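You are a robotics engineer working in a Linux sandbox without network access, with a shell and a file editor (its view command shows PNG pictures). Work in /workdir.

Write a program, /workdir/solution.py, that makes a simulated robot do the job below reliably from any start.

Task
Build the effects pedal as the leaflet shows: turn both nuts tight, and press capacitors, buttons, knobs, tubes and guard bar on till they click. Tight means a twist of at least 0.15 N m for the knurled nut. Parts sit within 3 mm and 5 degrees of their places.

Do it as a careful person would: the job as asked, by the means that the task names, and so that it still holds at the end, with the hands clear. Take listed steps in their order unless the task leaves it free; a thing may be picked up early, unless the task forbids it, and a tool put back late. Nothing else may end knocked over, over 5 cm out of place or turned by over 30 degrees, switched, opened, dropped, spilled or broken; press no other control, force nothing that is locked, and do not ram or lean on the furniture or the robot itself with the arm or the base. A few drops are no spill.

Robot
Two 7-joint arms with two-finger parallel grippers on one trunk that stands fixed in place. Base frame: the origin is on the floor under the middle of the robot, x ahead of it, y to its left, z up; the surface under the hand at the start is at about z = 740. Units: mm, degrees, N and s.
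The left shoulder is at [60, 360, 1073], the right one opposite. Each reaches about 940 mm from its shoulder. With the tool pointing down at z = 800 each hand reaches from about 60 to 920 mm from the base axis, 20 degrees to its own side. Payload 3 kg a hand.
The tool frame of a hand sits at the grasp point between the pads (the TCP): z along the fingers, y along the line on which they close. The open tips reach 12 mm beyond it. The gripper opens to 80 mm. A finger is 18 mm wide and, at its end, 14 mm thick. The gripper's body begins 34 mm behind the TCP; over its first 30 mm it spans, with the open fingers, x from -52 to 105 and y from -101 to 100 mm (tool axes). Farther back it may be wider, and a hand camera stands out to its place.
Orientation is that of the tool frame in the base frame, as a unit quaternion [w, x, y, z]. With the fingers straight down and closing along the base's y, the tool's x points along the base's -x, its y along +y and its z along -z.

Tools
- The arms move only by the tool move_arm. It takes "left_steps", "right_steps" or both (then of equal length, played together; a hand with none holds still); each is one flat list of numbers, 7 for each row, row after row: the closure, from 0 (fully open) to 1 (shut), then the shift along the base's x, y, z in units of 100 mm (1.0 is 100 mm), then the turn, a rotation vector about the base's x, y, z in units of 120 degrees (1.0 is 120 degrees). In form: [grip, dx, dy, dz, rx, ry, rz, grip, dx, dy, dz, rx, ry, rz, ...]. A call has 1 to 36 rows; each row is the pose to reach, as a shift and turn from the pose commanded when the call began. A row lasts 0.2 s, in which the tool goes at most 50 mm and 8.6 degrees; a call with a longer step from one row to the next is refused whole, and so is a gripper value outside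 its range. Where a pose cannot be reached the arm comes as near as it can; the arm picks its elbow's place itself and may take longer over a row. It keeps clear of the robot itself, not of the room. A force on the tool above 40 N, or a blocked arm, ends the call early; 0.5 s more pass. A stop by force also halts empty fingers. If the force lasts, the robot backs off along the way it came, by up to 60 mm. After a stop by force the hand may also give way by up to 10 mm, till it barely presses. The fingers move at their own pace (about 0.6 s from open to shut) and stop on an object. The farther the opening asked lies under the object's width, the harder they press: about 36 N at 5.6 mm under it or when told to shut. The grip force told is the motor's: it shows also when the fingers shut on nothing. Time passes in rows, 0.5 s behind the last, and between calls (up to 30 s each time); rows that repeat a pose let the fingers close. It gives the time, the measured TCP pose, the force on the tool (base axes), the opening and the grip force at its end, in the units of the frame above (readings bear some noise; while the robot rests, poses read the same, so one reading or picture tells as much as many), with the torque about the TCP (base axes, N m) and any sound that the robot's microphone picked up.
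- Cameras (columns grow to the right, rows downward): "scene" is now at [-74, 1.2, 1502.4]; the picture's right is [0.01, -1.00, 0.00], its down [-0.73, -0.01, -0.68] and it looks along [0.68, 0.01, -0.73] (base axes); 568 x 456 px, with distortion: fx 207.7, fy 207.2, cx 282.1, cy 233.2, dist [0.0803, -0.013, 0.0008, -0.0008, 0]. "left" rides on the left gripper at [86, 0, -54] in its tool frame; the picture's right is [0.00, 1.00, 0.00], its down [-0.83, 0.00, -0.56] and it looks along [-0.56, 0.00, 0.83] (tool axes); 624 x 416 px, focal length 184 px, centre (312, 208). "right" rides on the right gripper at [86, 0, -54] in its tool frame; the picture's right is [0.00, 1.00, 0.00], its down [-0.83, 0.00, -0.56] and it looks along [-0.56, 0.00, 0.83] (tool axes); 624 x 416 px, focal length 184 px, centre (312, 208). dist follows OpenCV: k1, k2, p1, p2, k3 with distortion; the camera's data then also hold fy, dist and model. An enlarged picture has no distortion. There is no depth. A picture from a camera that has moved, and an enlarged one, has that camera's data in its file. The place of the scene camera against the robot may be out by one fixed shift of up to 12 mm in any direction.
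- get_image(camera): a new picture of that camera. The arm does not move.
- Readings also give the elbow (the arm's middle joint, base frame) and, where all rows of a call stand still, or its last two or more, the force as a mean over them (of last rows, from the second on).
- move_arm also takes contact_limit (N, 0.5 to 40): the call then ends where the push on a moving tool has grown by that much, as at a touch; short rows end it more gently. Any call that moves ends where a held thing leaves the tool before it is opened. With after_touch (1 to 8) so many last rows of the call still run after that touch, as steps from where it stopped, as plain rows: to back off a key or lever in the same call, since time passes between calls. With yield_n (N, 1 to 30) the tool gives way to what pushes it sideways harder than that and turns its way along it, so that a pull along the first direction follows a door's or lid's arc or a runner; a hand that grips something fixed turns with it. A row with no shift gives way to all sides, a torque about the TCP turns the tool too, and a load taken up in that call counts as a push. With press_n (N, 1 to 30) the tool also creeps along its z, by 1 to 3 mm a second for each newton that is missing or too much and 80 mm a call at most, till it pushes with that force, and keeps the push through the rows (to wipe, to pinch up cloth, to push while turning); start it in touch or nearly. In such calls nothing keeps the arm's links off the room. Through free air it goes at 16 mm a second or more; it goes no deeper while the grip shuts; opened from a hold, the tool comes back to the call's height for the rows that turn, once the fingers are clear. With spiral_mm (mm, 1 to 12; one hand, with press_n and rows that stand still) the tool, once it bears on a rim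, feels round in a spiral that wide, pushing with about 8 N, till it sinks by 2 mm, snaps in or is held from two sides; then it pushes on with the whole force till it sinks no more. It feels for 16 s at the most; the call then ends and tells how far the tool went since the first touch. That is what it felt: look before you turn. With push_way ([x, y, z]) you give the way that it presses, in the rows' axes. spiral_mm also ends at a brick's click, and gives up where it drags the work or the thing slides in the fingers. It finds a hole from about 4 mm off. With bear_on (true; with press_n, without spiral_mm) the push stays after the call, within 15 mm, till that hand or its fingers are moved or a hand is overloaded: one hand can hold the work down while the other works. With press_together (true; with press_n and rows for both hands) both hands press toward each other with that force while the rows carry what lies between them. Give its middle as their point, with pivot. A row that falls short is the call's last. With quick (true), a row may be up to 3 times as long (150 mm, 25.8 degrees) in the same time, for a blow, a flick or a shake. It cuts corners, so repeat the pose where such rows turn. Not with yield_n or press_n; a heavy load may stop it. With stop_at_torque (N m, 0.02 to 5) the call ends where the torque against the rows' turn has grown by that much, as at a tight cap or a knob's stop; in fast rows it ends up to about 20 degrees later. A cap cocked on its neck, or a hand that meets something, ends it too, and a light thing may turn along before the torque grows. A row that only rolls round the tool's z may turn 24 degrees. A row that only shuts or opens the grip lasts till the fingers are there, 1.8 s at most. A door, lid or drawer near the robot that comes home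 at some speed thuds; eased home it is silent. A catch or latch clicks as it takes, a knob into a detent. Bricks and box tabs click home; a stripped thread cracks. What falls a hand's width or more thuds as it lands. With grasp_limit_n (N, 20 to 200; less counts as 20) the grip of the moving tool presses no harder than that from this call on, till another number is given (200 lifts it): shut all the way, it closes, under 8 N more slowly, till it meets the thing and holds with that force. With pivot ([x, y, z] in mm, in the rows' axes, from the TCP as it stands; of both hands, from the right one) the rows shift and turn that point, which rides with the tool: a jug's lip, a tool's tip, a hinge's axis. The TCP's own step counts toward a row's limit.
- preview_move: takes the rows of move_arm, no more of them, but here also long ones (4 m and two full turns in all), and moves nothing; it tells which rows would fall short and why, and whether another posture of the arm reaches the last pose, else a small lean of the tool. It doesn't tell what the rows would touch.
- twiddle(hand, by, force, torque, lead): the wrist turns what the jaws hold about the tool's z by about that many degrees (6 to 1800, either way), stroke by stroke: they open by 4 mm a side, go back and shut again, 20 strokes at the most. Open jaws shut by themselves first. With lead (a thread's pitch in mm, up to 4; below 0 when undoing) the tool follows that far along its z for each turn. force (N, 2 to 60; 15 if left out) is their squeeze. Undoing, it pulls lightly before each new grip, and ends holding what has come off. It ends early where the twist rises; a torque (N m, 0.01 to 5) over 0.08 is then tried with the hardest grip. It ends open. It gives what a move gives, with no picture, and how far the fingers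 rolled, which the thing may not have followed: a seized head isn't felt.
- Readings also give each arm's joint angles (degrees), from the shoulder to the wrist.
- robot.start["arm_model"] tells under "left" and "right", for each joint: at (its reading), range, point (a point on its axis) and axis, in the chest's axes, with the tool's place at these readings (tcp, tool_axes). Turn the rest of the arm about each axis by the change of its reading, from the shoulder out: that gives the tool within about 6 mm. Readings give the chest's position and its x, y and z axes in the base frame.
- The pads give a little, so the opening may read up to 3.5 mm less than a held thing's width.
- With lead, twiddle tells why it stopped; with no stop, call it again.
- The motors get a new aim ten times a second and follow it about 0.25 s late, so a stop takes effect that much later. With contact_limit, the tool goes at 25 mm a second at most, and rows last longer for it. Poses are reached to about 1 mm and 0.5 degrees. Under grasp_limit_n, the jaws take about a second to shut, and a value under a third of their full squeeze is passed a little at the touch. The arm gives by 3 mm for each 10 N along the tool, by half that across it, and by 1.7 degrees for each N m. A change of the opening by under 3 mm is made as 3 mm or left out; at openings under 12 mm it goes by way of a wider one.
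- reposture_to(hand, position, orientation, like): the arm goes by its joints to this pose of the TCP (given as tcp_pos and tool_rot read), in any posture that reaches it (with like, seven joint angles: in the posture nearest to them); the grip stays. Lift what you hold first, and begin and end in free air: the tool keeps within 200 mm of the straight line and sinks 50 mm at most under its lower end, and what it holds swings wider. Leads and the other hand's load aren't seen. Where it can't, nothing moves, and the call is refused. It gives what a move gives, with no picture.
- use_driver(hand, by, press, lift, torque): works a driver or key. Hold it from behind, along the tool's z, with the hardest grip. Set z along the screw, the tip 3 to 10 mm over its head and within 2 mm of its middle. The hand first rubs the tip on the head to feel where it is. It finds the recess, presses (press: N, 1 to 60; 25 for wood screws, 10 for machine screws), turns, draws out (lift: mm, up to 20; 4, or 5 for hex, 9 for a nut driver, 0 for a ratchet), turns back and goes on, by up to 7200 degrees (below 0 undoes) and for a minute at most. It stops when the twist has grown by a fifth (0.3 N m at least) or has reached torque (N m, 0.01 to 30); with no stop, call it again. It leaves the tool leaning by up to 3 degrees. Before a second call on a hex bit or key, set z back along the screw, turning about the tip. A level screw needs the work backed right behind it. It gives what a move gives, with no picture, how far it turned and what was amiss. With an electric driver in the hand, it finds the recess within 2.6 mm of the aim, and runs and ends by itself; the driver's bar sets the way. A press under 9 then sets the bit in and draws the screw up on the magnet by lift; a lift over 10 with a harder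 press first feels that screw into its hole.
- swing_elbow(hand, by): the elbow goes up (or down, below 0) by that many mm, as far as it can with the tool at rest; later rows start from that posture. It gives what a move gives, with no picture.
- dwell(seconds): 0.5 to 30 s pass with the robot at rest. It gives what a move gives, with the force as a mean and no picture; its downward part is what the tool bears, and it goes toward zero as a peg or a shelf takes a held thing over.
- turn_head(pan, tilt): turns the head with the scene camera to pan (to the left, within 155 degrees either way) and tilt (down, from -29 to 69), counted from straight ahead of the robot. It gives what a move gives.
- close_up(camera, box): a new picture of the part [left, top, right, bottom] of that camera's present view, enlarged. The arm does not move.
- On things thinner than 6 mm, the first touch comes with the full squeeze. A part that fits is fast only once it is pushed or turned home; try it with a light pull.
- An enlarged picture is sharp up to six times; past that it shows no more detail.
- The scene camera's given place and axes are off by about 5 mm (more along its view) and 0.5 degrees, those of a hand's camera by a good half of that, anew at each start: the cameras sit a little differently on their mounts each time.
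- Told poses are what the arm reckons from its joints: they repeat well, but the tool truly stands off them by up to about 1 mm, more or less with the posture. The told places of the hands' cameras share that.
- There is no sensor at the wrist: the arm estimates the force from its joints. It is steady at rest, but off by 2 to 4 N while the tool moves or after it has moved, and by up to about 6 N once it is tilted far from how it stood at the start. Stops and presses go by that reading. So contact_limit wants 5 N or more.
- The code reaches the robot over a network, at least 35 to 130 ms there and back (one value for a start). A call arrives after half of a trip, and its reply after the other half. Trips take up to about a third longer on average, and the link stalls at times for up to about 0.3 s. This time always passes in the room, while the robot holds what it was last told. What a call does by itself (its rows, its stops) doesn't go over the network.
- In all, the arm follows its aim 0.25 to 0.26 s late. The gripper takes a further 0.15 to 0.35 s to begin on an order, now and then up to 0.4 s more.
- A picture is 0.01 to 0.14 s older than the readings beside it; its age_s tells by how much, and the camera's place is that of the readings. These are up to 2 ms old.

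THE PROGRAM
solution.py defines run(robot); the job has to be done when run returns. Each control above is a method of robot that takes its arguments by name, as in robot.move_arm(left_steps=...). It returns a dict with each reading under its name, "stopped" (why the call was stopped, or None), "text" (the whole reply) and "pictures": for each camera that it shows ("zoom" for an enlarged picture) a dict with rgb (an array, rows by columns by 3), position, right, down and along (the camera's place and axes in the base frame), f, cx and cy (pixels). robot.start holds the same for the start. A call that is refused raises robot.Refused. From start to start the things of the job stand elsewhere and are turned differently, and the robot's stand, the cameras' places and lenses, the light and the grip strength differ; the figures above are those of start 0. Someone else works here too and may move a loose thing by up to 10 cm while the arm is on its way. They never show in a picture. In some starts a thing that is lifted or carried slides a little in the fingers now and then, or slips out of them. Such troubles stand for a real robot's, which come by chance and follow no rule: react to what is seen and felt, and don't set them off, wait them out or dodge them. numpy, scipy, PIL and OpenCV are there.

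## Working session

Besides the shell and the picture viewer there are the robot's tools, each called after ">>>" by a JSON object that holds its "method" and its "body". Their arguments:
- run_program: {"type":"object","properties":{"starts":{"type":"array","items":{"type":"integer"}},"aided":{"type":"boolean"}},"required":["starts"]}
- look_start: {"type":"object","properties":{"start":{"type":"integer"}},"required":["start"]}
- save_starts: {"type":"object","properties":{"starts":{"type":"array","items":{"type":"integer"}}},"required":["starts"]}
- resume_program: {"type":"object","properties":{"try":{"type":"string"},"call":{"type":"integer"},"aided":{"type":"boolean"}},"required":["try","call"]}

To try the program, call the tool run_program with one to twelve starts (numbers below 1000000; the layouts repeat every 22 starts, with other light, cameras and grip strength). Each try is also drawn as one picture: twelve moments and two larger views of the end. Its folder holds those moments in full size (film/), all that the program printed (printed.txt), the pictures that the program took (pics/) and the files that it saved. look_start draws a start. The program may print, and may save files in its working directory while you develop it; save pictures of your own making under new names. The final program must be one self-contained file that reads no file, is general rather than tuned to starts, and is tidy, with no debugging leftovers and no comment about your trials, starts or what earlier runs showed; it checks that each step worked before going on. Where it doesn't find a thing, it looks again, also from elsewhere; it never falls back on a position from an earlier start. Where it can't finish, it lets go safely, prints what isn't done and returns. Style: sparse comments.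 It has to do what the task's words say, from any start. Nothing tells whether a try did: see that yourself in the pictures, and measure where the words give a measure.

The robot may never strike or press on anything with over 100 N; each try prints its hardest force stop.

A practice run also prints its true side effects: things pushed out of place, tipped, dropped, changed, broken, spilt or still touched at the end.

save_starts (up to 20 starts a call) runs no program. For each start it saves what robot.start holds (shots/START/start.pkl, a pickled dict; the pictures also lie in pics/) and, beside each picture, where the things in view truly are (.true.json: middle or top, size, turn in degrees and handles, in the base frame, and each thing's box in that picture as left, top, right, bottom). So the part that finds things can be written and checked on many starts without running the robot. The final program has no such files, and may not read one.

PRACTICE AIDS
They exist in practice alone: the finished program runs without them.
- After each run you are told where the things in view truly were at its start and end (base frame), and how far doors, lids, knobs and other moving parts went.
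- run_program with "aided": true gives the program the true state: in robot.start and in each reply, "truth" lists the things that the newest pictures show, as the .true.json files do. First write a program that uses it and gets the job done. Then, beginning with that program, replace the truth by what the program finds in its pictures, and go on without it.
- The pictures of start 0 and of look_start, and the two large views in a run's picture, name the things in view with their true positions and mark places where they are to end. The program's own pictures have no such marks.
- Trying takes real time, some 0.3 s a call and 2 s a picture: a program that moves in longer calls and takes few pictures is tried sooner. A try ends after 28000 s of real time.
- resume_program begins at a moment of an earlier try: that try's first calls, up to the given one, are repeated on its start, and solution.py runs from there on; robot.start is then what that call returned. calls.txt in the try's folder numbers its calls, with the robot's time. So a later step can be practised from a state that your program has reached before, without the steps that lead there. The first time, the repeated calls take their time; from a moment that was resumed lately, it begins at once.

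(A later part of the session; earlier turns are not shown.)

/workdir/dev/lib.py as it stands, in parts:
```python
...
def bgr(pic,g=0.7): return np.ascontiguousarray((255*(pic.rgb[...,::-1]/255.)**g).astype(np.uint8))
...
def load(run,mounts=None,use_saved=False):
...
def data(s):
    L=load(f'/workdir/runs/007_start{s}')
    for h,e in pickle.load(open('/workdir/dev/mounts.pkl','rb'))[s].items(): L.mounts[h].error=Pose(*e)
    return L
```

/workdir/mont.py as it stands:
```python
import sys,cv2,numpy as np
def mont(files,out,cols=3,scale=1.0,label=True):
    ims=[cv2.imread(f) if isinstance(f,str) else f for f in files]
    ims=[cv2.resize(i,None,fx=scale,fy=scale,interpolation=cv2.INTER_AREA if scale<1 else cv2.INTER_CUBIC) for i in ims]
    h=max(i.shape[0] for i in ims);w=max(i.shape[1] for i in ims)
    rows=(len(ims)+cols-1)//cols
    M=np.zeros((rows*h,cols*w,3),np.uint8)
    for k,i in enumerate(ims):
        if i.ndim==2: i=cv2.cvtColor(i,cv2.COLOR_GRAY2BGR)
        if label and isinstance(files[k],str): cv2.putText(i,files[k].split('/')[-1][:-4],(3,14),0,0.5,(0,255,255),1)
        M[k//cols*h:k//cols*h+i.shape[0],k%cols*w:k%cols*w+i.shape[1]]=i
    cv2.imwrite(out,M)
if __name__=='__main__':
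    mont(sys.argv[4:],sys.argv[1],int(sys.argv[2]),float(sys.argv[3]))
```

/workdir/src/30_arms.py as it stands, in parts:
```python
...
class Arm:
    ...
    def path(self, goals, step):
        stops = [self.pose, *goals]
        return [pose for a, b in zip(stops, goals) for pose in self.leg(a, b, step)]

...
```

```bash
cd /workdir; cat src/50_plans.py; cat dev/s1.py; cat dev/lib.py
```

```text
# ---------------------------------------------------------------- grasps and plans

HOVER = 42


class Grasp:
    """The tool's pose in a part's frame, and the part's width between the pads."""

    def __init__(self, hold, width, cost, gaps=(10, 5)):
        self.hold, self.width, self.cost, self.gaps = hold, width, cost, gaps


class Step:
    """A part's place in the pedal frame; entry is how far above that place it first meets its seat."""

    def __init__(self, kind, place, entry):
        self.kind, self.place, self.entry, self.thing = kind, Pose(place), entry, None


STEPS = ([(BOARD, [(26, 0, 17)], 10), (TRANSFORMER, [(-34, 0, 24)], 6.5), (CAPACITOR, [(40, 53 * s, 29) for s in SIDES], 5),
          (COVER, [(0, 0, 5)], 63), (NUT, [(*at, 52) for at in SWITCHES], 21), (BUTTON, [(*at, 68.5) for at in SWITCHES], 7),
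          (CREAM_KNOB, [(7, 44, 57)], 11), (YELLOW_KNOB, [(7, 0, 57)], 11), (TEAL_KNOB, [(7, -44, 57)], 11),
          (TUBE, [(40, 24 * s, 59) for s in SIDES], 15), (BAR, [(40, 0, 44)], 8)])


def pad_reach(R, direction):
    """How far the pads stand out from the TCP in a direction."""
    P = finger_points(0)
    return float(((P[P[:, 2] > -8] * vec(1, 0, 1)) @ R.T @ direction).max())


def from_above(point, width, yaw, lean, cost, gaps=(10, 5)):
    """A grasp from a part's top whose lowest pad corner is level with the point."""
    R = turn(Z, yaw) @ turn(Y, lean) @ DOWN
    return Grasp(Pose(vec(*point) + pad_reach(R, -Z) * Z, R), width, cost + abs(lean) / 10, gaps)


def from_side(kind, R, cost, offset=(0, 0, 0)):
    """A grasp of a round part that lies with its x down."""
    width = 2 * (kind.half if abs(R[2, 1]) > 0.9 else kind.radius)
    return Grasp(Pose(vec(*offset) + (kind.radius - 1.6 - pad_reach(R, X)) * X, R), width, cost)


SIDEWAYS = np.array([-Z, Y, X]).T


@cache
def taking_grasps(kind):
    """For the upper half of a round part that the other hand holds out."""
    return [from_above((0, 0, 1), 2 * kind.radius, 0, lean, 0) for lean in ([0] if kind is NUT else [0, 10, 20])]


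@cache
def giving_grasps(kind):
    """For the lower half of a lying round part."""
    return [from_side(kind, R, lean / 8, (0, 0, -1 - pad_reach(R, Z)))
            for lean in (0, 12) for R in [SIDEWAYS @ turn(Y, -lean)]]


@cache
def seating_grasps(kind):
    leans = (0, -10, 10, -20, 20, -30, 30)
    if kind is BOARD:
        return [from_above((14, 0, 8.5), 70, yaw, lean, 0) for yaw in (0, 180) for lean in leans]
    if kind is COVER:
        return [from_above((55.85, 24 * s, 32.5), 13.2, yaw, 0, 0, [4.4]) for s in SIDES for yaw in (90, -90)]
    if kind is TRANSFORMER:
        return [from_above((0, 0, z), width, yaw, lean, (z + 4) / 3) for width, yaw in ((30, 90), (40, 0))
                for z in (-4, 1) for lean in leans]
    if kind is BAR:
        return [Grasp(Pose(59 * Z - 3 * R[:, 2], R), 8, abs(lean) / 10, [14])
                for lean in leans for R in [turn(Y, lean) @ downward(90)]]
    feet = {CAPACITOR: (7.5, 11), NUT: (1.6, 3), BUTTON: (2.5, 5), TUBE: [28]}.get(kind, (3, 6))
    return [from_above((0, 0, foot - kind.half), 2 * kind.radius, 0, lean, (foot - feet[0]) / 3)
            for foot in feet for lean in ([0] if kind is NUT else leans)]


@cache
def fetching_grasps(kind):
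    """Every grasp that serves to carry a part elsewhere."""
    leans, offsets = (0, -12, 12, -24, 24, -34, 34, -44, 44), (0, -5, 5)
    if kind is TRANSFORMER:
        return [from_above(x * heading(yaw) + z * Z, width, yaw, lean, (z + 6 + abs(x)) / 3)
                for width, yaw in ((30, 90), (40, 0)) for z in (-6, 0, 4) for lean in leans for x in offsets]
    if not kind.round:
        return seating_grasps(kind)
    upright = [from_above((x, 0, foot - kind.half), 2 * kind.radius, 0, lean, (foot + abs(x)) / 3)
               for foot in (1.6, kind.half) for lean in leans for x in offsets]
    closings = (0, 180) if kind is TUBE else (0, 90, 180, 270)
    return upright + [from_side(kind, R, abs(lean) / 10 + abs(x) / 3 + high / 2 + yaw % 180 / 90,
                                turn(X, yaw) @ vec(-high, 0, x))
                      for yaw in closings for lean in leans for x in offsets for high in (0, 2.5)
                      for R in [turn(X, yaw) @ SIDEWAYS @ turn(Y, lean)]]


def alike(kind, pose):
    """The poses that a part of this kind can't be told from."""
    if kind.round and abs(pose.axis[2]) < 0.95:
        pose = Pose(pose.p, pose.R @ turn(Z, bearing(-pose.R[2])))
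    step = 15 if kind.round else 180 if kind in (TRANSFORMER, BAR) else 360
    return [pose @ Pose(R=turn(Z, yaw)) for yaw in range(0, 360, step)]


def rise(tool):
    """The steepest way up between the pads."""
    return unit(Z - tool.R[:, 1] * tool.R[2, 1])


def room(bench, tool, opening, ignore=(), own=None):
    """By how much the hand is clearer of everything than it has to be, in mm."""
    fingers, body = tool @ finger_points(round(opening)), tool @ BODY
    return min(4 * (bench.over_floor(fingers).min() - 0.8), bench.clearance(fingers, (own, *ignore)).min() - 1.2,
               bench.over_floor(body).min() - 4, bench.clearance(body, ignore).min() - 4)


def access(bench, tool, grasp, gaps, ignore=(), own=None):
    """The cost and the opening of coming down to a grasp."""
    best = np.inf, None
    for k, gap in enumerate(gaps):
        least = room(bench, tool, grasp.width + gap, ignore, own)
        for height, extra in ((0, 0), (8, gap), (20, gap), (HOVER, gap)):
            if least > 0:
                least = min(least, room(bench, tool.shifted(height * rise(tool)), grasp.width + extra, ignore, own))
        if least > 0:
            best = min(best, (k + 3 * ramp(least, 3, 0), grasp.width + gap))
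    return best


class Reach:
    """A way for an arm to have a part in a grasp."""

    def __init__(self, cost, arm, grasp, pose, opening=None):
        self.cost, self.arm, self.grasp, self.pose, self.opening = cost, arm, grasp, pose, opening
        self.tool = pose @ grasp.hold


def best_reach(bench, choices, poses, gaps=None, ignore=(), own=None):
    """The cheapest reach among (arm, grasp, further cost) choices and the part's poses, or None."""
    options = [Reach(cost + arm.strain(pose @ grasp.hold), arm, grasp, pose)
               for arm, grasp, cost in choices for pose in poses if pose.R[2] @ grasp.hold.axis < -0.6]
    best = None
    for option in sorted(options, key=lambda o: o.cost):
        if option.cost >= (best.cost if best else np.inf):
            break
        if not option.arm.shuns(option.tool):
            cost, option.opening = access(bench, option.tool, option.grasp, gaps or option.grasp.gaps, ignore, own)
            option.cost += cost
            if option.cost < (best.cost if best else np.inf):
                best = option
    return best


class Planner:
    """Finds ways from where a part lies to one of some open seats."""

    def __init__(self, bench, arms, kind, seats):
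        self.bench, self.arms, self.kind, self.seats, self.known = bench, arms, kind, seats, {}

    def seating(self, arm, grasp):
        if (arm, grasp) not in self.known:
            poses = [pose for seat in self.seats for pose in alike(self.kind, seat)]
            ignore = self.bench.of(BOARD) if self.kind is COVER else ()
            self.known[arm, grasp] = best_reach(self.bench, [(arm, grasp, grasp.cost)], poses, [4.4], ignore)
        return self.known[arm, grasp]

    def taking(self, arm):
        return min(filter(None, (self.seating(arm, grasp) for grasp in taking_grasps(self.kind))),
                   key=lambda reach: reach.cost, default=None)

    def lying(self, pose):
        return self.kind.round and abs(pose.axis[2]) < 0.6

    def pick(self, thing, pose):
        """The pick from which the part gets to a seat without being put down."""
        if self.lying(pose):
            choices = [(giver, grasp, grasp.cost + seating.cost) for giver, taker in (self.arms, self.arms[::-1])
                       if (seating := self.taking(taker)) for grasp in giving_grasps(self.kind)]
        else:
            choices = [(arm, grasp, seating.cost) for arm in self.arms for grasp in seating_grasps(self.kind)
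                       if (seating := self.seating(arm, grasp))]
        return best_reach(self.bench, choices, alike(self.kind, pose), own=thing)


def fetching(bench, arms, thing):
    choices = [(arm, grasp, grasp.cost) for arm in arms for grasp in fetching_grasps(thing.kind)]
    return best_reach(bench, choices, alike(thing.kind, thing.pose), own=thing)


def free_spots(bench, thing):
    """Points on bare mat with room for the thing, those that both arms reach well first."""
    bare = cv2.distanceTransform(np.pad(bench.bare, 1).astype(np.uint8), cv2.DIST_L2, 3)[1:-1, 1:-1] * CELL
    P, bare = bench.cells[::10, ::10].reshape(-1, 3), bare[::10, ::10].ravel()
    spare = np.minimum(bare - 0.6 * thing.kind.size, bench.clearance(P + 8 * Z, [thing], 120) - thing.kind.size)
    cost = np.hypot(0.7 * (P[:, 0] - 540), P[:, 1]) / 50 + 5 * ramp(spare, 35, 5)
    spots = []
    for k in np.argsort(cost):
        if spare[k] > 5 and all(norm(P[k] - p) > 40 for p in spots):
            spots.append(P[k])
    return spots


def putting(bench, arm, grasp, thing, pose, onward=None):
    """Where the arm can put down a part that it has in a grasp; best where onward(pose) finds a cheap next pick."""
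    flat = at_rest(thing.kind, pose, bench)
    height, found = flat.p[2] - bench.floor(flat.p, 4), []
    for k, spot in enumerate(free_spots(bench, thing)[:25]):
        for yaw in range(0, 360, 45):
            there = Pose(spot + height * Z, turn(Z, yaw) @ flat.R)
            reach = best_reach(bench, [(arm, grasp, k / 3)], [there], [6], [thing])
            following = reach and (onward(there) if onward else reach)
            if following:
                reach.cost += following.cost
                found.append(reach)
        if len(found) > 5:
            break
    return min(found, key=lambda reach: reach.cost, default=None)
from lib import *
NAME={'pedal base':BASE,'pedal cover':COVER,'circuit board':BOARD,'guard bar':STAND,'transformer':TRANSFORMER,'blue capacitor':CAPACITOR,'knurled nut':NUT,'foot button':BUTTON,'cream knob':CREAM_KNOB,'yellow knob':YELLOW_KNOB,'teal knob':TEAL_KNOB,'amplifier tube':TUBE}
WANT={k:2 if k in(CAPACITOR,NUT,BUTTON,TUBE) else 1 for k in NAME.values()}
def setup(s):
    L=data(s); B=true_base(s); bench=Bench(B)
    ring=B+vec(*[(x,y,0) for x in range(-130,131,10) for y in range(-150,151,10) if abs(x)>80 or abs(y)>100])
    for h in('left','right'): L.mounts[h].cast=np.median(L.tagged('wide',h)[0].tint(ring),0)*vec(1,1,0)
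    return L,B,bench
def stock(s):
    L,B,bench=setup(s)
    pics=[L.tagged('survey',h) for h in('left','right')]
    bench.things=[Thing(BASE,Pose(B)),find_leaflet(bench,L.tagged('wide'))]
    flat=[View(p,bench,0) for p in pics]
    find_mat(bench,flat)
    views=[View(p,bench) for p in pics]
    take_stock(bench,views,WANT)
    bench.things+=find_holders(bench,views)
    return L,B,bench,views
def err(th,s):
    n=[a for a,k in NAME.items() if k is th.kind][0]; c=th.pose@(vec(0,0,21.5) if th.kind is BOARD else vec(0,0,0))
    e,t=min(((np.hypot(*(c-t['centre'])[:2]),t) for t in true_things(s) if t['name']==n),key=lambda a:a[0]); return e,t
if __name__=='__main__':
  for s in map(int,sys.argv[1:]):
    t0=time.time(); L,B,bench,views=stock(s)
    print(s,'%.0fs'%(time.time()-t0),(bench.mat.p-B)[:2].round(1),bench.half.round(1),'leaf %.2f'%bench.things[1].score,' '.join(k.name[:5]+':'+','.join(f'{int(t.score*100)}/{err(t,s)[0]:.0f}' for t in bench.of(k)) for k in WANT if k is not BASE),'H',[tuple(int(v) for v in (*(t.pose.p-B)[:2],t.kind.size-6)) for t in bench.things if t.kind.name=='holder'])
import sys,glob,pickle,os,importlib,types
sys.path.insert(0,'/workdir'); sys.path.insert(0,'/workdir/dev')
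from mont import mont
for _f in sorted(glob.glob('/workdir/src/*.py')): exec(compile(open(_f).read(),_f,'exec'))
np.set_printoptions(precision=2,suppress=True,linewidth=170)
def bgr(pic,g=0.7): return np.ascontiguousarray((255*(pic.rgb[...,::-1]/255.)**g).astype(np.uint8))
def overlay(pic,model,pose,im=None,col=None,up=1):
    im=bgr(pic) if im is None else im
    t=Trace(pic,model,pose)
    if len(t.P)==0: return im
    t.match(2); m=t.misses(pose)
    for uv,w,e in zip(t.uv,t.weight,m):
        cv2.circle(im,(int(round(uv[0]*4)),int(round(uv[1]*4))),4,col or ((0,255,0) if w>0.5 and abs(e)<1.5 else (255,0,255)),-1,cv2.LINE_AA,2)
    return im
def crop(im,uv,w,h,z=1):
    M=np.array([[z,0,w/2-z*uv[0]],[0,z,h/2-z*uv[1]]],float); return cv2.warpAffine(im,M,(w,h),flags=cv2.INTER_LINEAR)
def orthop(pic,O,ex,ey,ru,rv,res=0.2,grid=10):
    u=np.arange(ru[0],ru[1],res); v=np.arange(rv[1],rv[0],-res)
    P=np.array(O,float)+u[None,:,None]*np.array(ex,float)+v[:,None,None]*np.array(ey,float)
    im=cv2.remap(bgr(pic),pic.project(P).astype(np.float32),None,cv2.INTER_CUBIC)
    o=im.copy()
    for g in range(int(np.ceil(ru[0]/grid))*grid,int(ru[1])+1,grid):
        x=int(round((g-ru[0])/res)); cv2.line(o,(x,0),(x,im.shape[0]),(0,255,0),1); cv2.putText(im,str(g),(x+2,10),0,0.35,(0,255,255))
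    for g in range(int(np.ceil(rv[0]/grid))*grid,int(rv[1])+1,grid):
        y=int(round((rv[1]-g)/res)); cv2.line(o,(0,y),(im.shape[1],y),(0,255,0),1); cv2.putText(im,str(g),(1,y-2),0,0.35,(0,255,255))
    return cv2.addWeighted(im,0.75,o,0.25,0)
def fitdims(dims,items,mounts,reaches=(4,2.5,1.5,1,0.6,0.5),fixed=()):
    """items: list of (pose,[pics]); fits dims, poses, mounts"""
    keys=[k for k in dims if k not in fixed]; dims=dict(dims); poses=[i[1] for i in items]
    nm=len(mounts); d0=dict(dims); base=[m.error for m in mounts]
    x=np.zeros(len(keys)+6*len(items)+6*nm)
    def un(x):
        d=dict(d0); d.update({k:d0[k]+v for k,v in zip(keys,x)}); o=len(keys)
        return d,[p.nudged(x[o+6*i:o+6*i+6]) for i,p in enumerate(poses)],[b.nudged(x[o+6*len(items)+6*i:][:6]) for i,b in enumerate(base)]
    for reach in reaches:
        d,ps,ms=un(x)
        for m,e in zip(mounts,ms): m.error=e
        tr=[]
        for i,(make,_,pics,_) in enumerate(items):
            for p in pics:
                mod=make(d); t=Trace(p,mod,ps[i])
                if len(t.P)<4: continue
                t.match(max(2,round(reach*p.scale(ps[i].p))))
                eye=ps[i].inv@p.camera.p; E=np.concatenate(mod.edges(eye))[:,0]
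                from scipy.spatial import cKDTree
                idx=cKDTree(E).query(t.P)[1]; D=[]
                for k in keys:
                    for h in (1e-3,-1e-3):
                        dd=dict(d); dd[k]+=h; E2=np.concatenate(make(dd).edges(eye))[:,0]
                        if E2.shape==E.shape: D.append((E2-E)[idx]/h); break
                    else: D.append(0*t.P)
                tr.append((i,t,t.P.copy(),np.array(D).reshape(len(keys),len(t.P),3)))
        x0=x.copy()
        def mis(x):
            _,ps,ms=un(x); out=[]
            for i,t,P,D in tr:
                t.P=P+np.tensordot((x-x0)[:len(keys)],D,1)
                e=ms[mounts.index(t.picture.mount)] if t.picture.mount in mounts else t.picture.mount.error
                out.append(t.misses(ps[i],t.picture.told@e))
            return np.concatenate(out)
        w=np.concatenate([t.weight for _,t,_,_ in tr])
        x=solve(mis,w,[max(1,reaches[0]/2)]*len(keys)+[v for i in items for v in i[3]]+[3,3,3,.3,.3,.3]*nm,x,max(1,reach*1.2))
        r=mis(x); print('reach',reach,'q',np.mean(w/(1+(r/1.5)**4)).round(2),end='; ')
    d,ps,ms=un(x)
    for m,e in zip(mounts,ms): m.error=e
    print(); print({k:round(float(v),2) for k,v in d.items()})
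    for p,i in zip(ps,items):
        if i[3][0]>.01: print('pose',p.p,rotvec(p.R))
    for m in mounts: print('mount',m.error.p,rotvec(m.error.R))
    return d,ps
import json
class FakeArm:
    def __init__(s,n): s.name=n
def load(run,mounts=None,use_saved=False):
    idx=pickle.load(open(run+'/index.pkl','rb')); files=sorted(glob.glob(run+'/pics/*_zoom.png'),key=lambda f:int(os.path.basename(f).split('_')[0]))
    M=mounts or {'left':Mount(),'right':Mount()}
    class L:
        def __len__(s): return min(len(idx),len(files))
        def __getitem__(s,i):
            e=idx[i]; d=json.load(open(files[i][:-4]+'.json')); d['rgb']=cv2.imread(files[i])[...,::-1]
            m=M[e['hand']]
            if use_saved: m=Mount(); m.error=Pose(*e['mount'])
            p=Picture(d,m,Pose(*e['tool']),[(Pose(*a),hand_solids(w)) for a,w in e['arms']]); p.tag=e['tag']; p.hand=e['hand']; p.truth=e['truth']; p.id=i; p.arm=FakeArm(e['hand'])
            p.width_mm=e['arms'][0 if e['hand']=='left' else 1][1]
            return p
        def tagged(s,t,hand=None): return [s[i] for i in range(len(s)) if idx[i]['tag'].startswith(t) and hand in(None,idx[i]['hand'])]
    l=L(); l.idx=idx; l.mounts=M; return l
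DATA=[0,1,2,3,8,9,10,13,17,18]
def true_things(s):
    import truth; return truth.things(s%22)
def true_base(s): return np.array([t['centre'] for t in true_things(s) if 'base' in t['name']][0])-[0,0,34]
def calibrated(s):
    L=load(f'/workdir/runs/007_start{s}'); B=true_base(s); pass
    for h in('left','right'):
        p=L.tagged('pads',h)[0]; p.blinds=(); m=pad_model(p.width_mm)
        st=np.arange(-8,8.1,1.25); f=Fit(m,sweep(m,[p.tool],[p],grid(st,st,st),1.25)[0],[p],(4,4,4,.2,.2,.2),(1.5,1,.6,.5)); L.q=getattr(L,'q',[])+[round(f.quality,2)]
        p.mount.error=p.told.inv@p.tool@f.pose.inv@p.told
        q=L.tagged('base',h)[0]; g=Fit(BASE,Pose(B),[q],(3,3,3,1,1,1),(3,2,1.2,.8,.6))
        q.mount.error=q.told.inv@Pose(q.tool.p,swing(g.pose.axis,Z))@Pose(-q.tool.p)@q.camera
    return L
def data(s):
    L=load(f'/workdir/runs/007_start{s}')
    for h,e in pickle.load(open('/workdir/dev/mounts.pkl','rb'))[s].items(): L.mounts[h].error=Pose(*e)
    return L
```

```bash
cd /workdir; cat dev/p1.py; cat dev/c1.py; cat dev/s3.py; cat truth.py; ls; ls runs | tail -30; cat dev/mini.py
```

```text
from s1 import *
class R0:
    def __init__(s,n): s.start=pickle.load(open(f'/workdir/shots/{n}/start.pkl','rb'))
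def world(s,rng):
    B=true_base(s); bench=Bench(B); bench.mat=Pose(B+vec(-20,0,0)); bench.half=vec(169,348.5); bench.bare=bench.inside(bench.cells)>4
    for t in true_things(s):
        k=NAME[t['name']]; c=np.array(t['centre']); R=turn(Z,t['yaw']+90)
        if k is STAND: bench.things+=[Thing(STAND,Pose(c-34*Z)),Thing(BAR,Pose(c-31*Z))]; continue
        if k in(BASE,BOARD,COVER): c=c-t['size'][2]/2*Z
        elif k.round and t['tilt']>60: R=turn(Z,rng.uniform(0,360))@turn(Y,90)
        elif t['tilt']>15: R=R@turn(R.T@Y,-t['tilt'])
        bench.things.append(Thing(k,Pose(c,R)))
    H=lambda so,p: Thing(Kind('holder',[so],None,None,[],0,25,[]),Pose(B+vec(*p,0)))
    bench.things+=[H(Post(14,(0,12)),p) for p in((-128,-277),(-64,-277))]+[H(Box((-18,18),(-4,4),(0,9)),p) for p in((-103,194),(-103,295))]+[Thing(LEAFLET,Pose(B+vec(200,0,-9)))]
    return bench,B
if __name__=='__main__':
  for s in map(int,sys.argv[1:]):
    t0=time.time(); rig=Rig(R0(s)); bench,B=world(s,np.random.default_rng(s)); out=[]
    for kind,places,entry in STEPS:
        seats=[Pose(B+p) for p in places]
        for th in list(bench.of(kind)):
            pl=Planner(bench,rig.arms,kind,seats); r=pl.pick(th,th.pose); txt=''
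            if not r or r.cost>12:
                f=fetching(bench,rig.arms,th); p=f and putting(bench,f.arm,f.grasp,th,f.pose,lambda q:pl.pick(th,q))
                txt=f'F{f.arm.name[0]}{f.cost:.0f}' if f else 'NOFETCH'
                if p: th.pose=p.pose; r=pl.pick(th,th.pose)
            if r:
                se=pl.taking(rig.other(r.arm)) if pl.lying(th.pose) else pl.seating(r.arm,r.grasp)
                seat=min(seats,key=lambda q:norm(q.p-se.pose.p)); txt+=f'{r.arm.name[0]}{"H" if se.arm is not r.arm else ""}{r.cost:.0f}'; ln=angle(se.tool.axis,-Z); txt+=f'^{ln:.0f}' if ln>3 else ''
            else: seat=seats[0]; txt+='FAIL'
            seats.remove(seat); th.pose=seat; out.append(kind.name[:3]+':'+txt)
    print(s,B[:2].astype(int),'%.0fs'%(time.time()-t0),*out,flush=True)
def run(robot):
    rig=Rig(robot); T=robot.start['truth']
    B=[np.array(t['centre'])-[0,0,34] for t in T if 'base' in t['name']][0]
    def park(a): a.move(Pose((400,a.side*450,1050),downward(0)))
    for a in rig.arms:
        o=rig.other(a); park(o)
        a.move(Pose((B[0]-40,B[1]+a.side*170,1060),downward(0)))
        DEV['tag']='wide'; a.look([a.pose@vec(0,-900,0),a.pose@vec(0,900,0)])
        DEV['tag']='survey'
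        for x in (-120,80):
            for y in (60,270):
                a.look([B+vec(x+u,a.side*y+v,0) for u in(-115,115) for v in(-120,120)])
        for yaw,lean in ((0,0),(-70*a.side,12),(50*a.side,-12)):
            R=turn(Z,yaw)@turn(Y,lean)@DOWN
            a.move(Pose(B+vec(-15,0,200)-heading(yaw)*40-R@EYE,R))
            DEV['tag']='base'; a.look([B+vec(u,v,w) for u in(-62,62) for v in(-80,80) for w in(0,40)],5)
            if yaw==0: DEV['tag']='pads'; a.look([a.pose@vec(u,v,w) for u in(-9,9) for v in(-55,55) for w in(-7,12)],4)
        for t in sorted(T,key=lambda t:t['centre'][1]):
            c=np.array(t['centre'])
            if 'base' in t['name'] or (c[1]>0)!=(a.side>0): continue
            az=a.azimuth(c); D=norm((c-a.shoulder)[:2]); big=max(t['size'])>100
            for s in(-1,1):
                R=downward(az); p=a.shoulder+heading(az)*min(D+30,750,(B[0]+80-60)/heading(az)[0])+heading(az+90)*s*50; p[2]=B[2]+(170 if big else 125)
                a.move(Pose(p,R)); DEV['tag']='close '+t['name']+' %d %d'%(c[0],c[1]); a.look(c,max(t['size'])*0.6+18)
from s1 import *
for s in map(int,sys.argv[1:]):
    L,B,bench,views=stock(s); t0=time.time(); C=L.tagged('close'); o=[]; bad=[]; tu=[]
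    for i in range(0,len(C)-1,2):
        x,y=map(float,C[i].tag.split()[-2:]); k=[k for n,k in NAME.items() if n in C[i].tag][0]
        th=min(bench.of(k),key=lambda t:np.hypot(t.pose.p[0]-x,t.pose.p[1]-y),default=None)
        if th is None or np.hypot(th.pose.p[0]-x,th.pose.p[1]-y)>20: continue
        a=refine(th,C[i:i+1],bench); b=refine(a,C[i:i+2],bench); e,t=err(b,s)
        tilt=angle(b.pose.axis,Z); da=angle(a.pose.axis,b.pose.axis); da=da if k is TUBE else min(da,180-da)
        tm=[top_marks(b,p) for p in C[i:i+2]] if k.round and k not in(NUT,TUBE) else [tube_marks(b.pose,p) for p in C[i:i+2]] if k is TUBE else []
        line_=f"{k.name[:5]} {a.score:.2f},{b.score:.2f} d{norm(a.pose.p-b.pose.p):.1f} a{da:.0f} e{e:.1f} z{b.pose.p[2]-t['centre'][2]:.1f} t{min(tilt,180-tilt):.0f}/{t['tilt']} "+','.join(f'{v:.1f}' for v in tm)
        if k is TUBE: tu.append('%.1f(%.1f,%.1f)'%((t['centre']-b.pose.p)@b.pose.axis,*tm))
        if min(a.score,b.score)<.55 or norm(a.pose.p-b.pose.p)>1.5 or da>3 or e>2.2 or (t['tilt']>3 and k not in(TUBE,BOARD,CAPACITOR)) or abs(min(tilt,180-tilt)-t['tilt'])>5: bad.append(f'[{C[i].id}] '+line_)
    print(s,'%.0fs'%(time.time()-t0),*tu,'\n   '+'\n   '.join(bad))
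import json,glob,pickle,numpy as np
def things(s):
    out=[]
    for c in ['right','left','scene']:
        for t in json.load(open(f'/workdir/shots/{s}/pics/000_{c}.true.json'))['things']:
            if not any(o['name']==t['name'] and o['centre']==t['centre'] for o in out): out.append(t)
    return out
if __name__=='__main__':
  for s in range(22):
    d=pickle.load(open(f'shots/{s}/start.pkl','rb'))
    print('--',s,d['left_tcp_pos'],d['right_tcp_pos'],d['chest position'],d['head pan, tilt'])
    print('   '+'; '.join(f"{t['name'].split()[-1] if 'knob' not in t['name'] else t['name'].split()[0]} {[int(x) for x in t['centre']]} y{t['yaw']:.0f} t{t['tilt']}" for t in sorted(things(s),key=lambda t:t['name'])))
build.py
dev
mont.py
pics
runs
shots
solution.py
src
start0
truth.py
003_start0
004_start0
005_start0
006_start14
007_start0
007_start1
007_start10
007_start11
007_start13
007_start17
007_start18
007_start2
007_start3
007_start8
007_start9
import numpy as np, pickle, time
from scipy.spatial.transform import Rotation as Rot
def quat_R(q): return Rot.from_quat([q[1],q[2],q[3],q[0]]).as_matrix()
def rot(axis,deg):
    a=np.array(axis,float); return Rot.from_rotvec(a/np.linalg.norm(a)*np.radians(deg)).as_matrix()
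DOWN=np.diag([-1.,1,-1])
def down(yaw=0): return rot([0,0,1],yaw)@DOWN
class Bot:
    def __init__(s,robot):
        s.r=robot; s.st=dict(robot.start); s.grip={'left':0.,'right':0.}; s.shots=[]
    def upd(s,r):
        s.st.update({k:v for k,v in r.items() if k not in('pictures',)}); return r
    def pose(s,h): return np.array(s.st[h+'_tcp_pos'],float),quat_R(s.st[h+'_tool_rot'])
    def go(s,h,p=None,R=None,grip=None,step=40,astep=8,hold=1,**kw):
        p0,R0=s.pose(h)
        p=p0 if p is None else np.array(p,float); R=R0 if R is None else R
        if grip is not None: s.grip[h]=grip
        d=p-p0; w=Rot.from_matrix(R@R0.T).as_rotvec(degrees=True)
        n=int(max(1,np.ceil(np.linalg.norm(d)/step),np.ceil(np.linalg.norm(w)/astep)))
        rows=[[s.grip[h],*(d*min(1,k/n)/100),*(w*min(1,k/n)/120)] for k in range(1,n+1+hold)]
        r=s.upd(s.r.move_arm(**{h+'_steps':[float(x) for r in rows for x in r]},**kw))
        return r
    def zoom(s,cam,point,z=3,name=''):
        if cam=='scene': c=s.r.start['pictures']['scene']; pos=c['position']; A=np.array([c['right'],c['down'],c['along']]); f,cx,cy=c['f'],c['cx'],c['cy']; H,W=c['rgb'].shape[:2]
        else:
            p,R=s.pose(cam); pos=p+R@[86,0,-54]; A=np.array([[0,1,0],[-.828,0,-.561],[-.561,0,.828]])@R.T
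            c=s.r.start['pictures'][cam]; f,cx,cy=c['f'],c['cx'],c['cy']; H,W=c['rgb'].shape[:2]
        v=A@(np.array(point)-pos); u=cx+f*v[0]/v[2]; w=cy+f*v[1]/v[2]
        bw,bh=W/z,H/z
        l=np.clip(u-bw/2,0,W-bw); t=np.clip(w-bh/2,0,H-bh)
        r=s.r.close_up(camera=cam,box=[int(round(l)),int(round(t)),int(round(l+bw)),int(round(t+bh))])
        pic=dict(r['pictures']['zoom']); pic['name']=name; pic['cam']=cam; pic['truth']=r.get('truth')
        pic['left']=s.pose('left'); pic['rightp']=s.pose('right')
        s.shots.append(pic); return pic
    def save(s): pickle.dump(s.shots,open('shots.pkl','wb'))
```

View /workdir/start0/pics/000_scene.png

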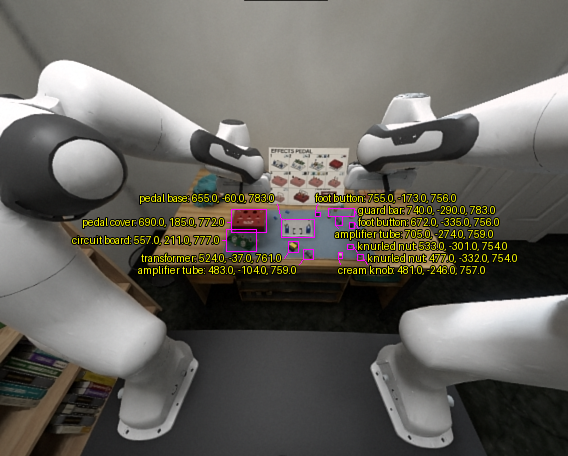

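```bash
cd /workdir; python truth.py | cut -c1-760
```

```text
-- 0 [582.2, 158.8, 993.6] [494.6, -289.6, 1077.3] [-0.0, -0.1, 1072.8] [0.8, 47.3]
   tube [483, -104, 759] y-49 t92; tube [705, -274, 759] y110 t92; capacitor [772, -10, 756] y145 t90; capacitor [723, 53, 756] y123 t90; board [557, 211, 777] y63 t5; cream [481, -246, 757] y-93 t0; button [755, -173, 756] y64 t0; button [672, -335, 756] y96 t0; bar [740, -290, 783] y-90 t0; nut [533, -301, 754] y96 t0; nut [477, -332, 754] y-31 t0; base [655, -60, 783] y-90 t0; cover [690, 185, 772] y-90 t0; teal [829, -319, 749] y-103 t86; transformer [524, -37, 761] y139 t0; yellow [792, -274, 757] y-60 t0
-- 1 [593.9, 349.6, 992.2] [515.7, -196.0, 1006.5] [0.1, -0.0, 1073.0] [5.1, 50.4]
   tube [511, 81, 759] y-154 t92; tube [741, -114, 759] y153 t92; capacitor [417, -181, 756] y68 t90; capacitor [441, 296, 756] y77 t90; board [500, 285, 778] y-90 t0; cream [707, 85, 757] y130 t0; button [398, -57, 751] y-92 t90; button [717, -59, 756] y-133 t0; bar [690, -190, 783] y-90 t0; nut [477, -161, 754] y165 t0; nut [484, -70, 754] y-158 t0; base [605, 40, 783] y-90 t0; cover [632, 333, 772] y-7 t0; teal [627, -62, 757] y-177 t0; transformer [507, 155, 761] y94 t0; yellow [627, -204, 757] y-153 t0
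-- 2 [541.2, 142.5, 1093.5] [425.6, -322.5, 1097.1] [-0.2, 0.1, 1073.0] [-4.1, 49.1]
   tube [456, -29, 759] y-164 t92; tube [705, -62, 759] y136 t92; capacitor [643, -300, 756] y-68 t90; capacitor [730, 77, 756] y22 t90; board [470, 158, 777] y146 t6; cream [735, -142, 757] y66 t0; button [444, -123, 756] y-98 t0; button [404, -173, 752] y-9 t27; bar [690, -290, 783] y-90 t0; nut [569, -246, 754] y-115 t0; nut [575, -301, 754] y31 t0; base [605, -60, 783] y-90 t0; cover [640, 185, 772] y-90 t0; teal [659, -178, 757] y74 t0; transformer [602, 65, 761] y-80 t0; yellow [436, -256, 757] y78 t0
-- 3 [492.8, 178.2, 1039.9] [563.6, -358.7, 1025.5] [-0.1, -0.1, 1072.8] [4.8, 51.1]
   tube [405, -310, 750] y-163 t92; tube [741, -72, 759] y37 t92; capacitor [429, -64, 756] y17 t90; capacitor [513, 5, 756] y-18 t90; board [483, 278, 774] y28 t8; cream [394, -182, 749] y-93 t90; button [453, -164, 756] y-82 t0; button [595, -123, 756] y-28 t0; bar [690, -190, 783] y-90 t0; nut [472, -3, 754] y162 t0; nut [694, 11, 754] y-173 t0; base [605, 40, 783] y-90 t0; cover [654, 310, 772] y-80 t0; teal [730, -236, 757] y-109 t0; transformer [527, -116, 761] y-136 t0; yellow [424, -107, 757] y-168 t0
-- 4 [508.4, 102.0, 1031.8] [489.5, -416.7, 1030.4] [0.1, 0.0, 1073.0] [-3.2, 49.5]
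   tube [422, -130, 759] y82 t92; tube [486, -134, 759] y19 t92; capacitor [422, -326, 756] y-51 t89; capacitor [435, -182, 756] y-94 t90; board [466, 191, 775] y130 t4; cream [430, -265, 757] y-33 t0; button [511, -248, 756] y-157 t0; button [630, -313, 756] y33 t0; bar [690, -290, 783] y-90 t0; nut [731, -70, 754] y-23 t0; nut [605, -236, 754] y-30 t0; base [605, -60, 783] y-90 t0; cover [643, 223, 772] y26 t0; teal [528, -173, 757] y83 t0; transformer [681, -186, 761] y62 t0; yellow [520, -45, 757] y82 t0
-- 5 [635.8, 186.4, 998.3] [530.5, -195.5, 1042.2] [-0.0, 0.1, 1073.0] [-1.0, 44.9]
   tube [581, -121, 759] y-93 t92; tube [683, -174, 759] y-43 t92; capacitor [550, 26, 756] y-59 t90; capacitor [579, 135, 756] y-45 t90; board [600, 235, 778] y-90 t0; cream [625, -202, 757] y141 t0; button [835, -65, 756] y-71 t0; button [525, -80, 756] y-178 t0; bar [790, -240, 783] y-90 t0; nut [686, 123, 754] y-165 t0; nut [592, -75, 754] y-61 t0; base [705, -10, 783] y-90 t0; cover [740, 235, 772] y-90 t0; teal [816, 52, 757] y-85 t0; transformer [767, -130, 761] y-2 t0; yellow [755, -262, 757] y-70 t0
-- 6 [507.8, 204.5, 1080.2] [511.0, -177.4, 1049.7] [-0.1, -0.1, 1073.0] [2.2, 47.6]
   tube [483, -131, 759] y-91 t92; tube [786, -132, 759] y122 t92; capacitor [456, 140, 747] y-180 t90; capacitor [627, 117, 756] y21 t90; board [563, 265, 777] y-75 t5; cream [504, -29, 757] y-89 t0; button [754, 43, 756] y-65 t0; button [788, -201, 756] y151 t0; bar [740, -240, 783] y-90 t0; nut [623, 153, 754] y77 t0; nut [672, -120, 754] y92 t0; base [655, -10, 783] y-90 t0; cover [743, 211, 772] y-90 t0; teal [538, 38, 757] y-127 t0; transformer [468, 242, 761] y-53 t0; yellow [443, -76, 749] y-94 t90
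-- 7 [653.7, 218.5, 1046.3] [575.2, -290.4, 1071.8] [0.1, -0.2, 1073.0] [2.1, 47.3]
   tube [668, -254, 759] y-110 t92; tube [799, -277, 759] y-1 t92; capacitor [762, -76, 756] y156 t90; capacitor [566, 75, 756] y6 t90; board [550, 235, 778] y-90 t0; cream [442, -185, 749] y79 t90; button [488, 130, 756] y-64 t0; button [507, -142, 756] y54 t0; bar [740, -240, 783] y-90 t0; nut [475, -62, 754] y114 t0; nut [596, -203, 754] y37 t0; base [655, -10, 783] y-90 t0; cover [701, 272, 772] y138 t0; teal [518, -10, 757] y45 t0; transformer [593, -156, 761] y175 t0; yellow [445, -348, 749] y-73 t86
-- 8 [509.6, 136.7, 1038.1] [554.0, -355.0, 1048.6] [0.1, 0.0, 1073.0] [3.0, 49.0]
   tube [638, -108, 759] y60 t92; tube [489, 59, 759] y-124 t92; capacitor [404, -278, 750] y175 t0; capacitor [518, 102, 756] y105 t90; board [461, 322, 775] y150 t11; cream [745, -233, 757] y112 t0; button [482, -210, 756] y123 t0; button [728, -75, 756] y-35 t0; bar [690, -190, 783] y-90 t0; nut [431, -192, 754] y155 t0; nut [500, -78, 754] y-112 t0; base [605, 40, 783] y-90 t0; cover [640, 285, 772] y-90 t0; teal [431, 65, 757] y102 t0; transformer [539, 162, 761] y90 t0; yellow [607, -149, 757] y-173 t0
-- 9 [511.5, 170.4, 1046.4] [527.2, -170.2, 1041.0] [-0.0, -0.0, 1073.0] [3.3, 55.6]
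   tube [549, -77, 759] y86 t92; tube [278, -296, 759] y84 t92; capacitor [563, 70, 756] y-12 t90; capacitor [275, 28, 756] y0 t90; board [293, 268, 770] y76 t0; cream [584, -12, 757] y124 t0; button [283, -179, 756] y-66 t0; button [338, -91, 756] y-107 t0; bar [540, -240, 783] y-90 t0; nut [277, -90, 754] y145 t0; nut [390, -239, 754] y-49 t0; base [455, -10, 783] y-90 t0; cover [496, 283, 772] y-138 t0; teal [506, -137, 757] y-159 t0; transformer [421, 137, 761] y-68 t0; yellow [269, -22, 757] y43 t0
-- 10 [554.5, 266.1, 1041.8] [539.4, -203.4, 1015.4] [0.1, 0.1, 1073.0] [4.1, 44.8]
   tube [580, -22, 759] y110 t92; tube [659, -150, 759] y-170 t92; capacitor [658, 90, 756] y-4 t90; capacitor [892, -90, 756] y-31 t90; board [606, 185, 770] y-63 t0; cream [863, 155, 757] y161 t0; button [627, -41, 756] y35 t0; button [622, 72, 756] y-178 t0; bar [840, -140, 783] y-90 t0; nut [729, -54, 754] y161 t0; nut [567, 51, 754] y19 t0; base [755, 90, 783] y-90 t0; cover [822, 339, 772] y-176 t0; teal [546, -109, 749] y-75 t86; transformer [756, 224, 761] y-105 t0; yellow [809, -102, 757] y172 t0
-- 11 [479.5, 68.5, 997.3] [410.1, -337.8, 1067.3] [-0.1, 0.1, 1072.9] [2.0, 48.1]
   tube [744, -206, 759] y25 t92; tube [602, -61, 759] y-66 t92; capacitor [581, -152, 756] y104 t90; capacitor [503, -318, 747] y-178 t90; board [593, 115, 777] y98 t5; cream [811, -197, 757] y-118 t0; button [803, 85, 756] y13 t0; button [543, -166, 756] y-67 t0; bar [790, -290, 783] y-90 t0; nut [576, -289, 754] y35 t0; nut [530, -270, 754] y18 t0; base [705, -60, 783] y-90 t0; cover [742, 209, 772] y22 t0; teal [609, -7, 757] y-118 t0; transformer [501, -65, 758] y110 t38; yellow [753, -317, 757] y-133 t0
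-- 12 [578.1, 175.1, 1053.3] [495.0, -325.6, 1014.2] [-0.0, 0.0, 1073.3] [2.8, 44.3]
   tube [812, -136, 759] y143 t92; tube [589, -221, 759] y21 t92; capacitor [870, -260, 756] y-6 t90; capacitor [662, -117, 756] y-92 t90; board [625, 224, 770] y-173 t0; cream [668, -169, 757] y-12 t0; button [821, 108, 756] y156 t0; button [807, -211, 756] y-161 t0; bar [840, -240, 783] y-90 t0; nut [605, 114, 754] y-94 t0; nut [753, -265, 754] y62 t0; base [755, -10, 783] y-90 t0; cover [790, 235, 772] y-90 t0; teal [685, 119, 757] y11 t0; transformer [621, -67, 761] y-3 t0; yellow [597, -260, 757] y-91 t0
-- 13 [559.1, 223.4, 1064.7] [595.4, -356.4, 1074.7] [0.1, 0.0, 1072.9] [7.3, 47.8]
   tube [785, -124, 759] y-136 t92; tube [862, -57, 759] y-58 t92; capacitor [753, 109, 756] y93 t90; capacitor [588, -96, 756] y-33 t90; board [654, 142, 770] y-170 t0; cream [551, -160, 749] y86 t86; button [569, -3, 756] y-128 t0; button [756, -235, 756] y153 t0; bar [840, -240, 783] y-90 t0; nut [876, -299, 754] y174 t0; nut [888, -135, 754] y-127 t0; base [755, -10, 783] y-90 t0; cover [786, 276, 772] y170 t0; teal [645, -128, 757] y-164 t0; transformer [681, -207, 761] y-1 t0; yellow [711, -257, 757] y-146 t0
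-- 14 [530.0, 206.7, 1051.1] [486.7, -220.5, 1024.4] [0.2, -0.0, 1072.8] [-6.2, 50.7]
   tube [591, -241, 759] y3 t92; tube [498, -247, 759] y88 t92; capacitor [557, 128, 756] y40 t90; capacitor [639, -190, 756] y91 t90; board [500, 235, 778] y-90 t0; cream [731, -226, 757] y178 t0; button [428, -43, 756] y3 t0; button [703, -8, 756] y-161 t0; bar [690, -240, 783] y-90 t0; nut [457, 120, 754] y-40 t0; nut [704, -94, 754] y100 t0; base [605, -10, 783] y-90 t0; cover [640, 235, 772] y-90 t0; teal [732, 129, 757] y-60 t0; transformer [426, 60, 761] y135 t0; yellow [416, -233, 757] y-129 t0
-- 15 [560.5, 115.1, 990.4] [492.7, -223.8, 1009.6] [0.1, 0.0, 1073.0] [1.9, 46.2]
   tube [523, 39, 759] y158 t92; tube [563, -78, 759] y-129 t92; capacitor [504, -268, 747] y-79 t90; capacitor [825, -261, 756] y-128 t90; board [564, 164, 776] y88 t12; cream [574, -32, 757] y130 t0; button [617, 9, 756] y-103 t0; button [600, -204, 756] y-81 t0; bar [790, -240, 783] y-90 t0; nut [645, 117, 754] y54 t0; nut [545, -275, 754] y69 t0; base [705, -10, 783] y-90 t0; cover [744, 260, 772] y83 t0; teal [516, -77, 757] y137 t0; transformer [584, -156, 761] y165 t0; yellow [609, -292, 757] y-113 t0
-- 16 [527.9, 246.9, 1089.1] [517.1, -182.6, 1088.7] [-0.0, -0.0, 1072.9] [5.2, 45.7]
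   tube [518, -129, 759] y-29 t92; tube [590, -13, 759] y-127 t92; capacitor [839, -88, 756] y39 t90; capacitor [813, -33, 756] y-149 t90; board [600, 285, 778] y-90 t0; cream [530, -191, 757] y8 t0; button [598, -60, 756] y147 t0; button [822, 37, 756] y65 t0; bar [790, -190, 783] y-90 t0; nut [582, -148, 754] y-102 t0; nut [517, 115, 754] y79 t0; base [705, 40, 783] y-90 t0; cover [744, 319, 772] y139 t0; teal [694, -148, 757] y-180 t0; transformer [566, 164, 761] y81 t0; yellow [749, -165, 757] y-84 t0
-- 17 [614.4, 296.3, 1062.8] [499.8, -187.3, 1041.4] [-0.1, 0.1, 1072.9] [7.5, 47.5]
   tube [596, -67, 759] y151 t92; tube [714, -181, 759] y90 t92; capacitor [527, 157, 756] y-24 t90; capacitor [594, -191, 756] y-89 t90; board [561, 268, 776] y-35 t5; cream [738, -109, 757] y172 t0; button [797, -32, 756] y155 t0; button [685, -125, 756] y92 t0; bar [790, -190, 783] y-90 t0; nut [508, -103, 751] y173 t32; nut [819, -84, 754] y-105 t0; base [705, 40, 783] y-90 t0; cover [750, 271, 772] y43 t0; teal [521, -161, 757] y-53 t0; transformer [607, 49, 761] y121 t0; yellow [547, -7, 757] y-73 t0
-- 18 [617.9, 174.9, 1011.3] [509.5, -232.5, 999.1] [-0.0, -0.1, 1073.0] [-0.4, 45.4]
   tube [623, -38, 759] y168 t92; tube [600, -92, 759] y167 t92; capacitor [547, -179, 747] y165 t90; capacitor [619, -165, 756] y80 t90; board [655, 117, 770] y4 t0; cream [764, -180, 757] y167 t0; button [793, -220, 756] y-166 t0; button [696, -188, 756] y77 t0; bar [840, -240, 783] y-90 t0; nut [577, -267, 754] y-92 t0; nut [775, -124, 754] y26 t0; base [755, -10, 783] y-90 t0; cover [833, 261, 772] y97 t0; teal [843, -149, 757] y-120 t0; transformer [552, 262, 757] y80 t29; yellow [791, -280, 757] y-94 t0
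-- 19 [451.5, 293.2, 1001.6] [546.2, -194.7, 1045.8] [-0.1, -0.1, 1073.1] [10.8, 46.8]
   tube [565, -3, 759] y-154 t92; tube [662, -121, 759] y51 t92; capacitor [831, 155, 756] y-58 t90; capacitor [585, 211, 756] y-62 t90; board [539, 346, 774] y-118 t7; cream [833, -80, 757] y119 t0; button [516, 38, 756] y35 t0; button [833, -1, 756] y-57 t0; bar [790, -140, 783] y-90 t0; nut [666, -57, 754] y-108 t0; nut [809, 95, 754] y-157 t0; base [705, 90, 783] y-90 t0; cover [744, 312, 772] y-14 t0; teal [831, -155, 757] y4 t0; transformer [522, -175, 761] y69 t0; yellow [614, -133, 757] y105 t0
-- 20 [527.7, 200.8, 1073.7] [520.9, -224.2, 1032.5] [0.2, -0.1, 1072.9] [8.0, 46.8]
   tube [636, -46, 759] y98 t92; tube [487, 67, 759] y-164 t92; capacitor [781, -134, 756] y-28 t90; capacitor [689, -28, 756] y10 t90; board [529, 350, 777] y139 t7; cream [784, -199, 757] y66 t0; button [580, 199, 756] y72 t0; button [513, -123, 756] y89 t0; bar [740, -140, 783] y-90 t0; nut [488, -78, 754] y-40 t0; nut [785, -10, 754] y6 t0; base [655, 90, 783] y-90 t0; cover [690, 335, 772] y-90 t0; teal [560, 37, 757] y104 t0; transformer [758, 223, 761] y-165 t0; yellow [522, 23, 757] y-74 t0
-- 21 [597.6, 159.2, 998.7] [508.8, -394.2, 1051.1] [0.0, 0.3, 1073.0] [-8.9, 50.6]
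   tube [581, -296, 759] y58 t92; tube [632, -229, 759] y52 t92; capacitor [751, -198, 756] y99 t90; capacitor [767, -344, 756] y-6 t90; board [543, 202, 776] y48 t5; cream [668, -232, 757] y8 t0; button [588, 68, 756] y66 t0; button [626, -189, 756] y0 t0; bar [740, -290, 783] y-90 t0; nut [468, -330, 754] y130 t0; nut [478, -200, 754] y-143 t0; base [655, -60, 783] y-90 t0; cover [690, 185, 772] y-90 t0; teal [711, -165, 757] y-60 t0; transformer [773, 59, 761] y50 t0; yellow [552, -156, 757] y147 t0
```

```bash
cd /workdir; ls pics | tail -40; ls runs/007_start0 runs/007_start0/pics | head -30; python - <<'E'
import pickle
idx=pickle.load(open('runs/007_start0/index.pkl','rb'))
print([(i,e['tag'],e['hand']) for i,e in enumerate(idx)][:24])
E
```

```text
runs/007_start0:
calls.txt
film
film.png
index.pkl
log.txt
pics
printed.txt
solution.py

runs/007_start0/pics:
000_left.json
000_left.png
000_right.json
000_right.png
000_scene.json
000_scene.png
003_zoom.json
003_zoom.png
004_zoom.json
004_zoom.png
005_zoom.json
005_zoom.png
006_zoom.json
006_zoom.png
007_zoom.json
007_zoom.png
010_zoom.json
010_zoom.png
011_zoom.json
[(0, 'wide', 'left'), (1, 'survey', 'left'), (2, 'survey', 'left'), (3, 'survey', 'left'), (4, 'survey', 'left'), (5, 'base', 'left'), (6, 'pads', 'left'), (7, 'base', 'left'), (8, 'base', 'left'), (9, 'close blue capacitor 723 53', 'left'), (10, 'close blue capacitor 723 53', 'left'), (11, 'close pedal cover 690 185', 'left'), (12, 'close pedal cover 690 185', 'left'), (13, 'close circuit board 557 211', 'left'), (14, 'close circuit board 557 211', 'left'), (15, 'wide', 'right'), (16, 'survey', 'right'), (17, 'survey', 'right'), (18, 'survey', 'right'), (19, 'survey', 'right'), (20, 'base', 'right'), (21, 'pads', 'right'), (22, 'base', 'right'), (23,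 'base', 'right')]
```

```bash
cd /workdir; cat mont.py; python - <<'E'
import sys; sys.path.insert(0,'dev')
from lib import *
L=data(0)
ims=[bgr(L[i]) for i in (0,15,5,7,11,13)]
print(ims[0].shape)
ims=[cv2.resize(i,(624,416)) for i in ims]
cv2.imwrite('/tmp/a.png',np.vstack([np.hstack(ims[k:k+2]) for k in (0,2,4)]))
E
```

```text
import sys,cv2,numpy as np
def mont(files,out,cols=3,scale=1.0,label=True):
    ims=[cv2.imread(f) if isinstance(f,str) else f for f in files]
    ims=[cv2.resize(i,None,fx=scale,fy=scale,interpolation=cv2.INTER_AREA if scale<1 else cv2.INTER_CUBIC) for i in ims]
    h=max(i.shape[0] for i in ims);w=max(i.shape[1] for i in ims)
    rows=(len(ims)+cols-1)//cols
    M=np.zeros((rows*h,cols*w,3),np.uint8)
    for k,i in enumerate(ims):
        if i.ndim==2: i=cv2.cvtColor(i,cv2.COLOR_GRAY2BGR)
        if label and isinstance(files[k],str): cv2.putText(i,files[k].split('/')[-1][:-4],(3,14),0,0.5,(0,255,255),1)
        M[k//cols*h:k//cols*h+i.shape[0],k%cols*w:k%cols*w+i.shape[1]]=i
    cv2.imwrite(out,M)
if __name__=='__main__':
    mont(sys.argv[4:],sys.argv[1],int(sys.argv[2]),float(sys.argv[3]))
(416, 624, 3)
```

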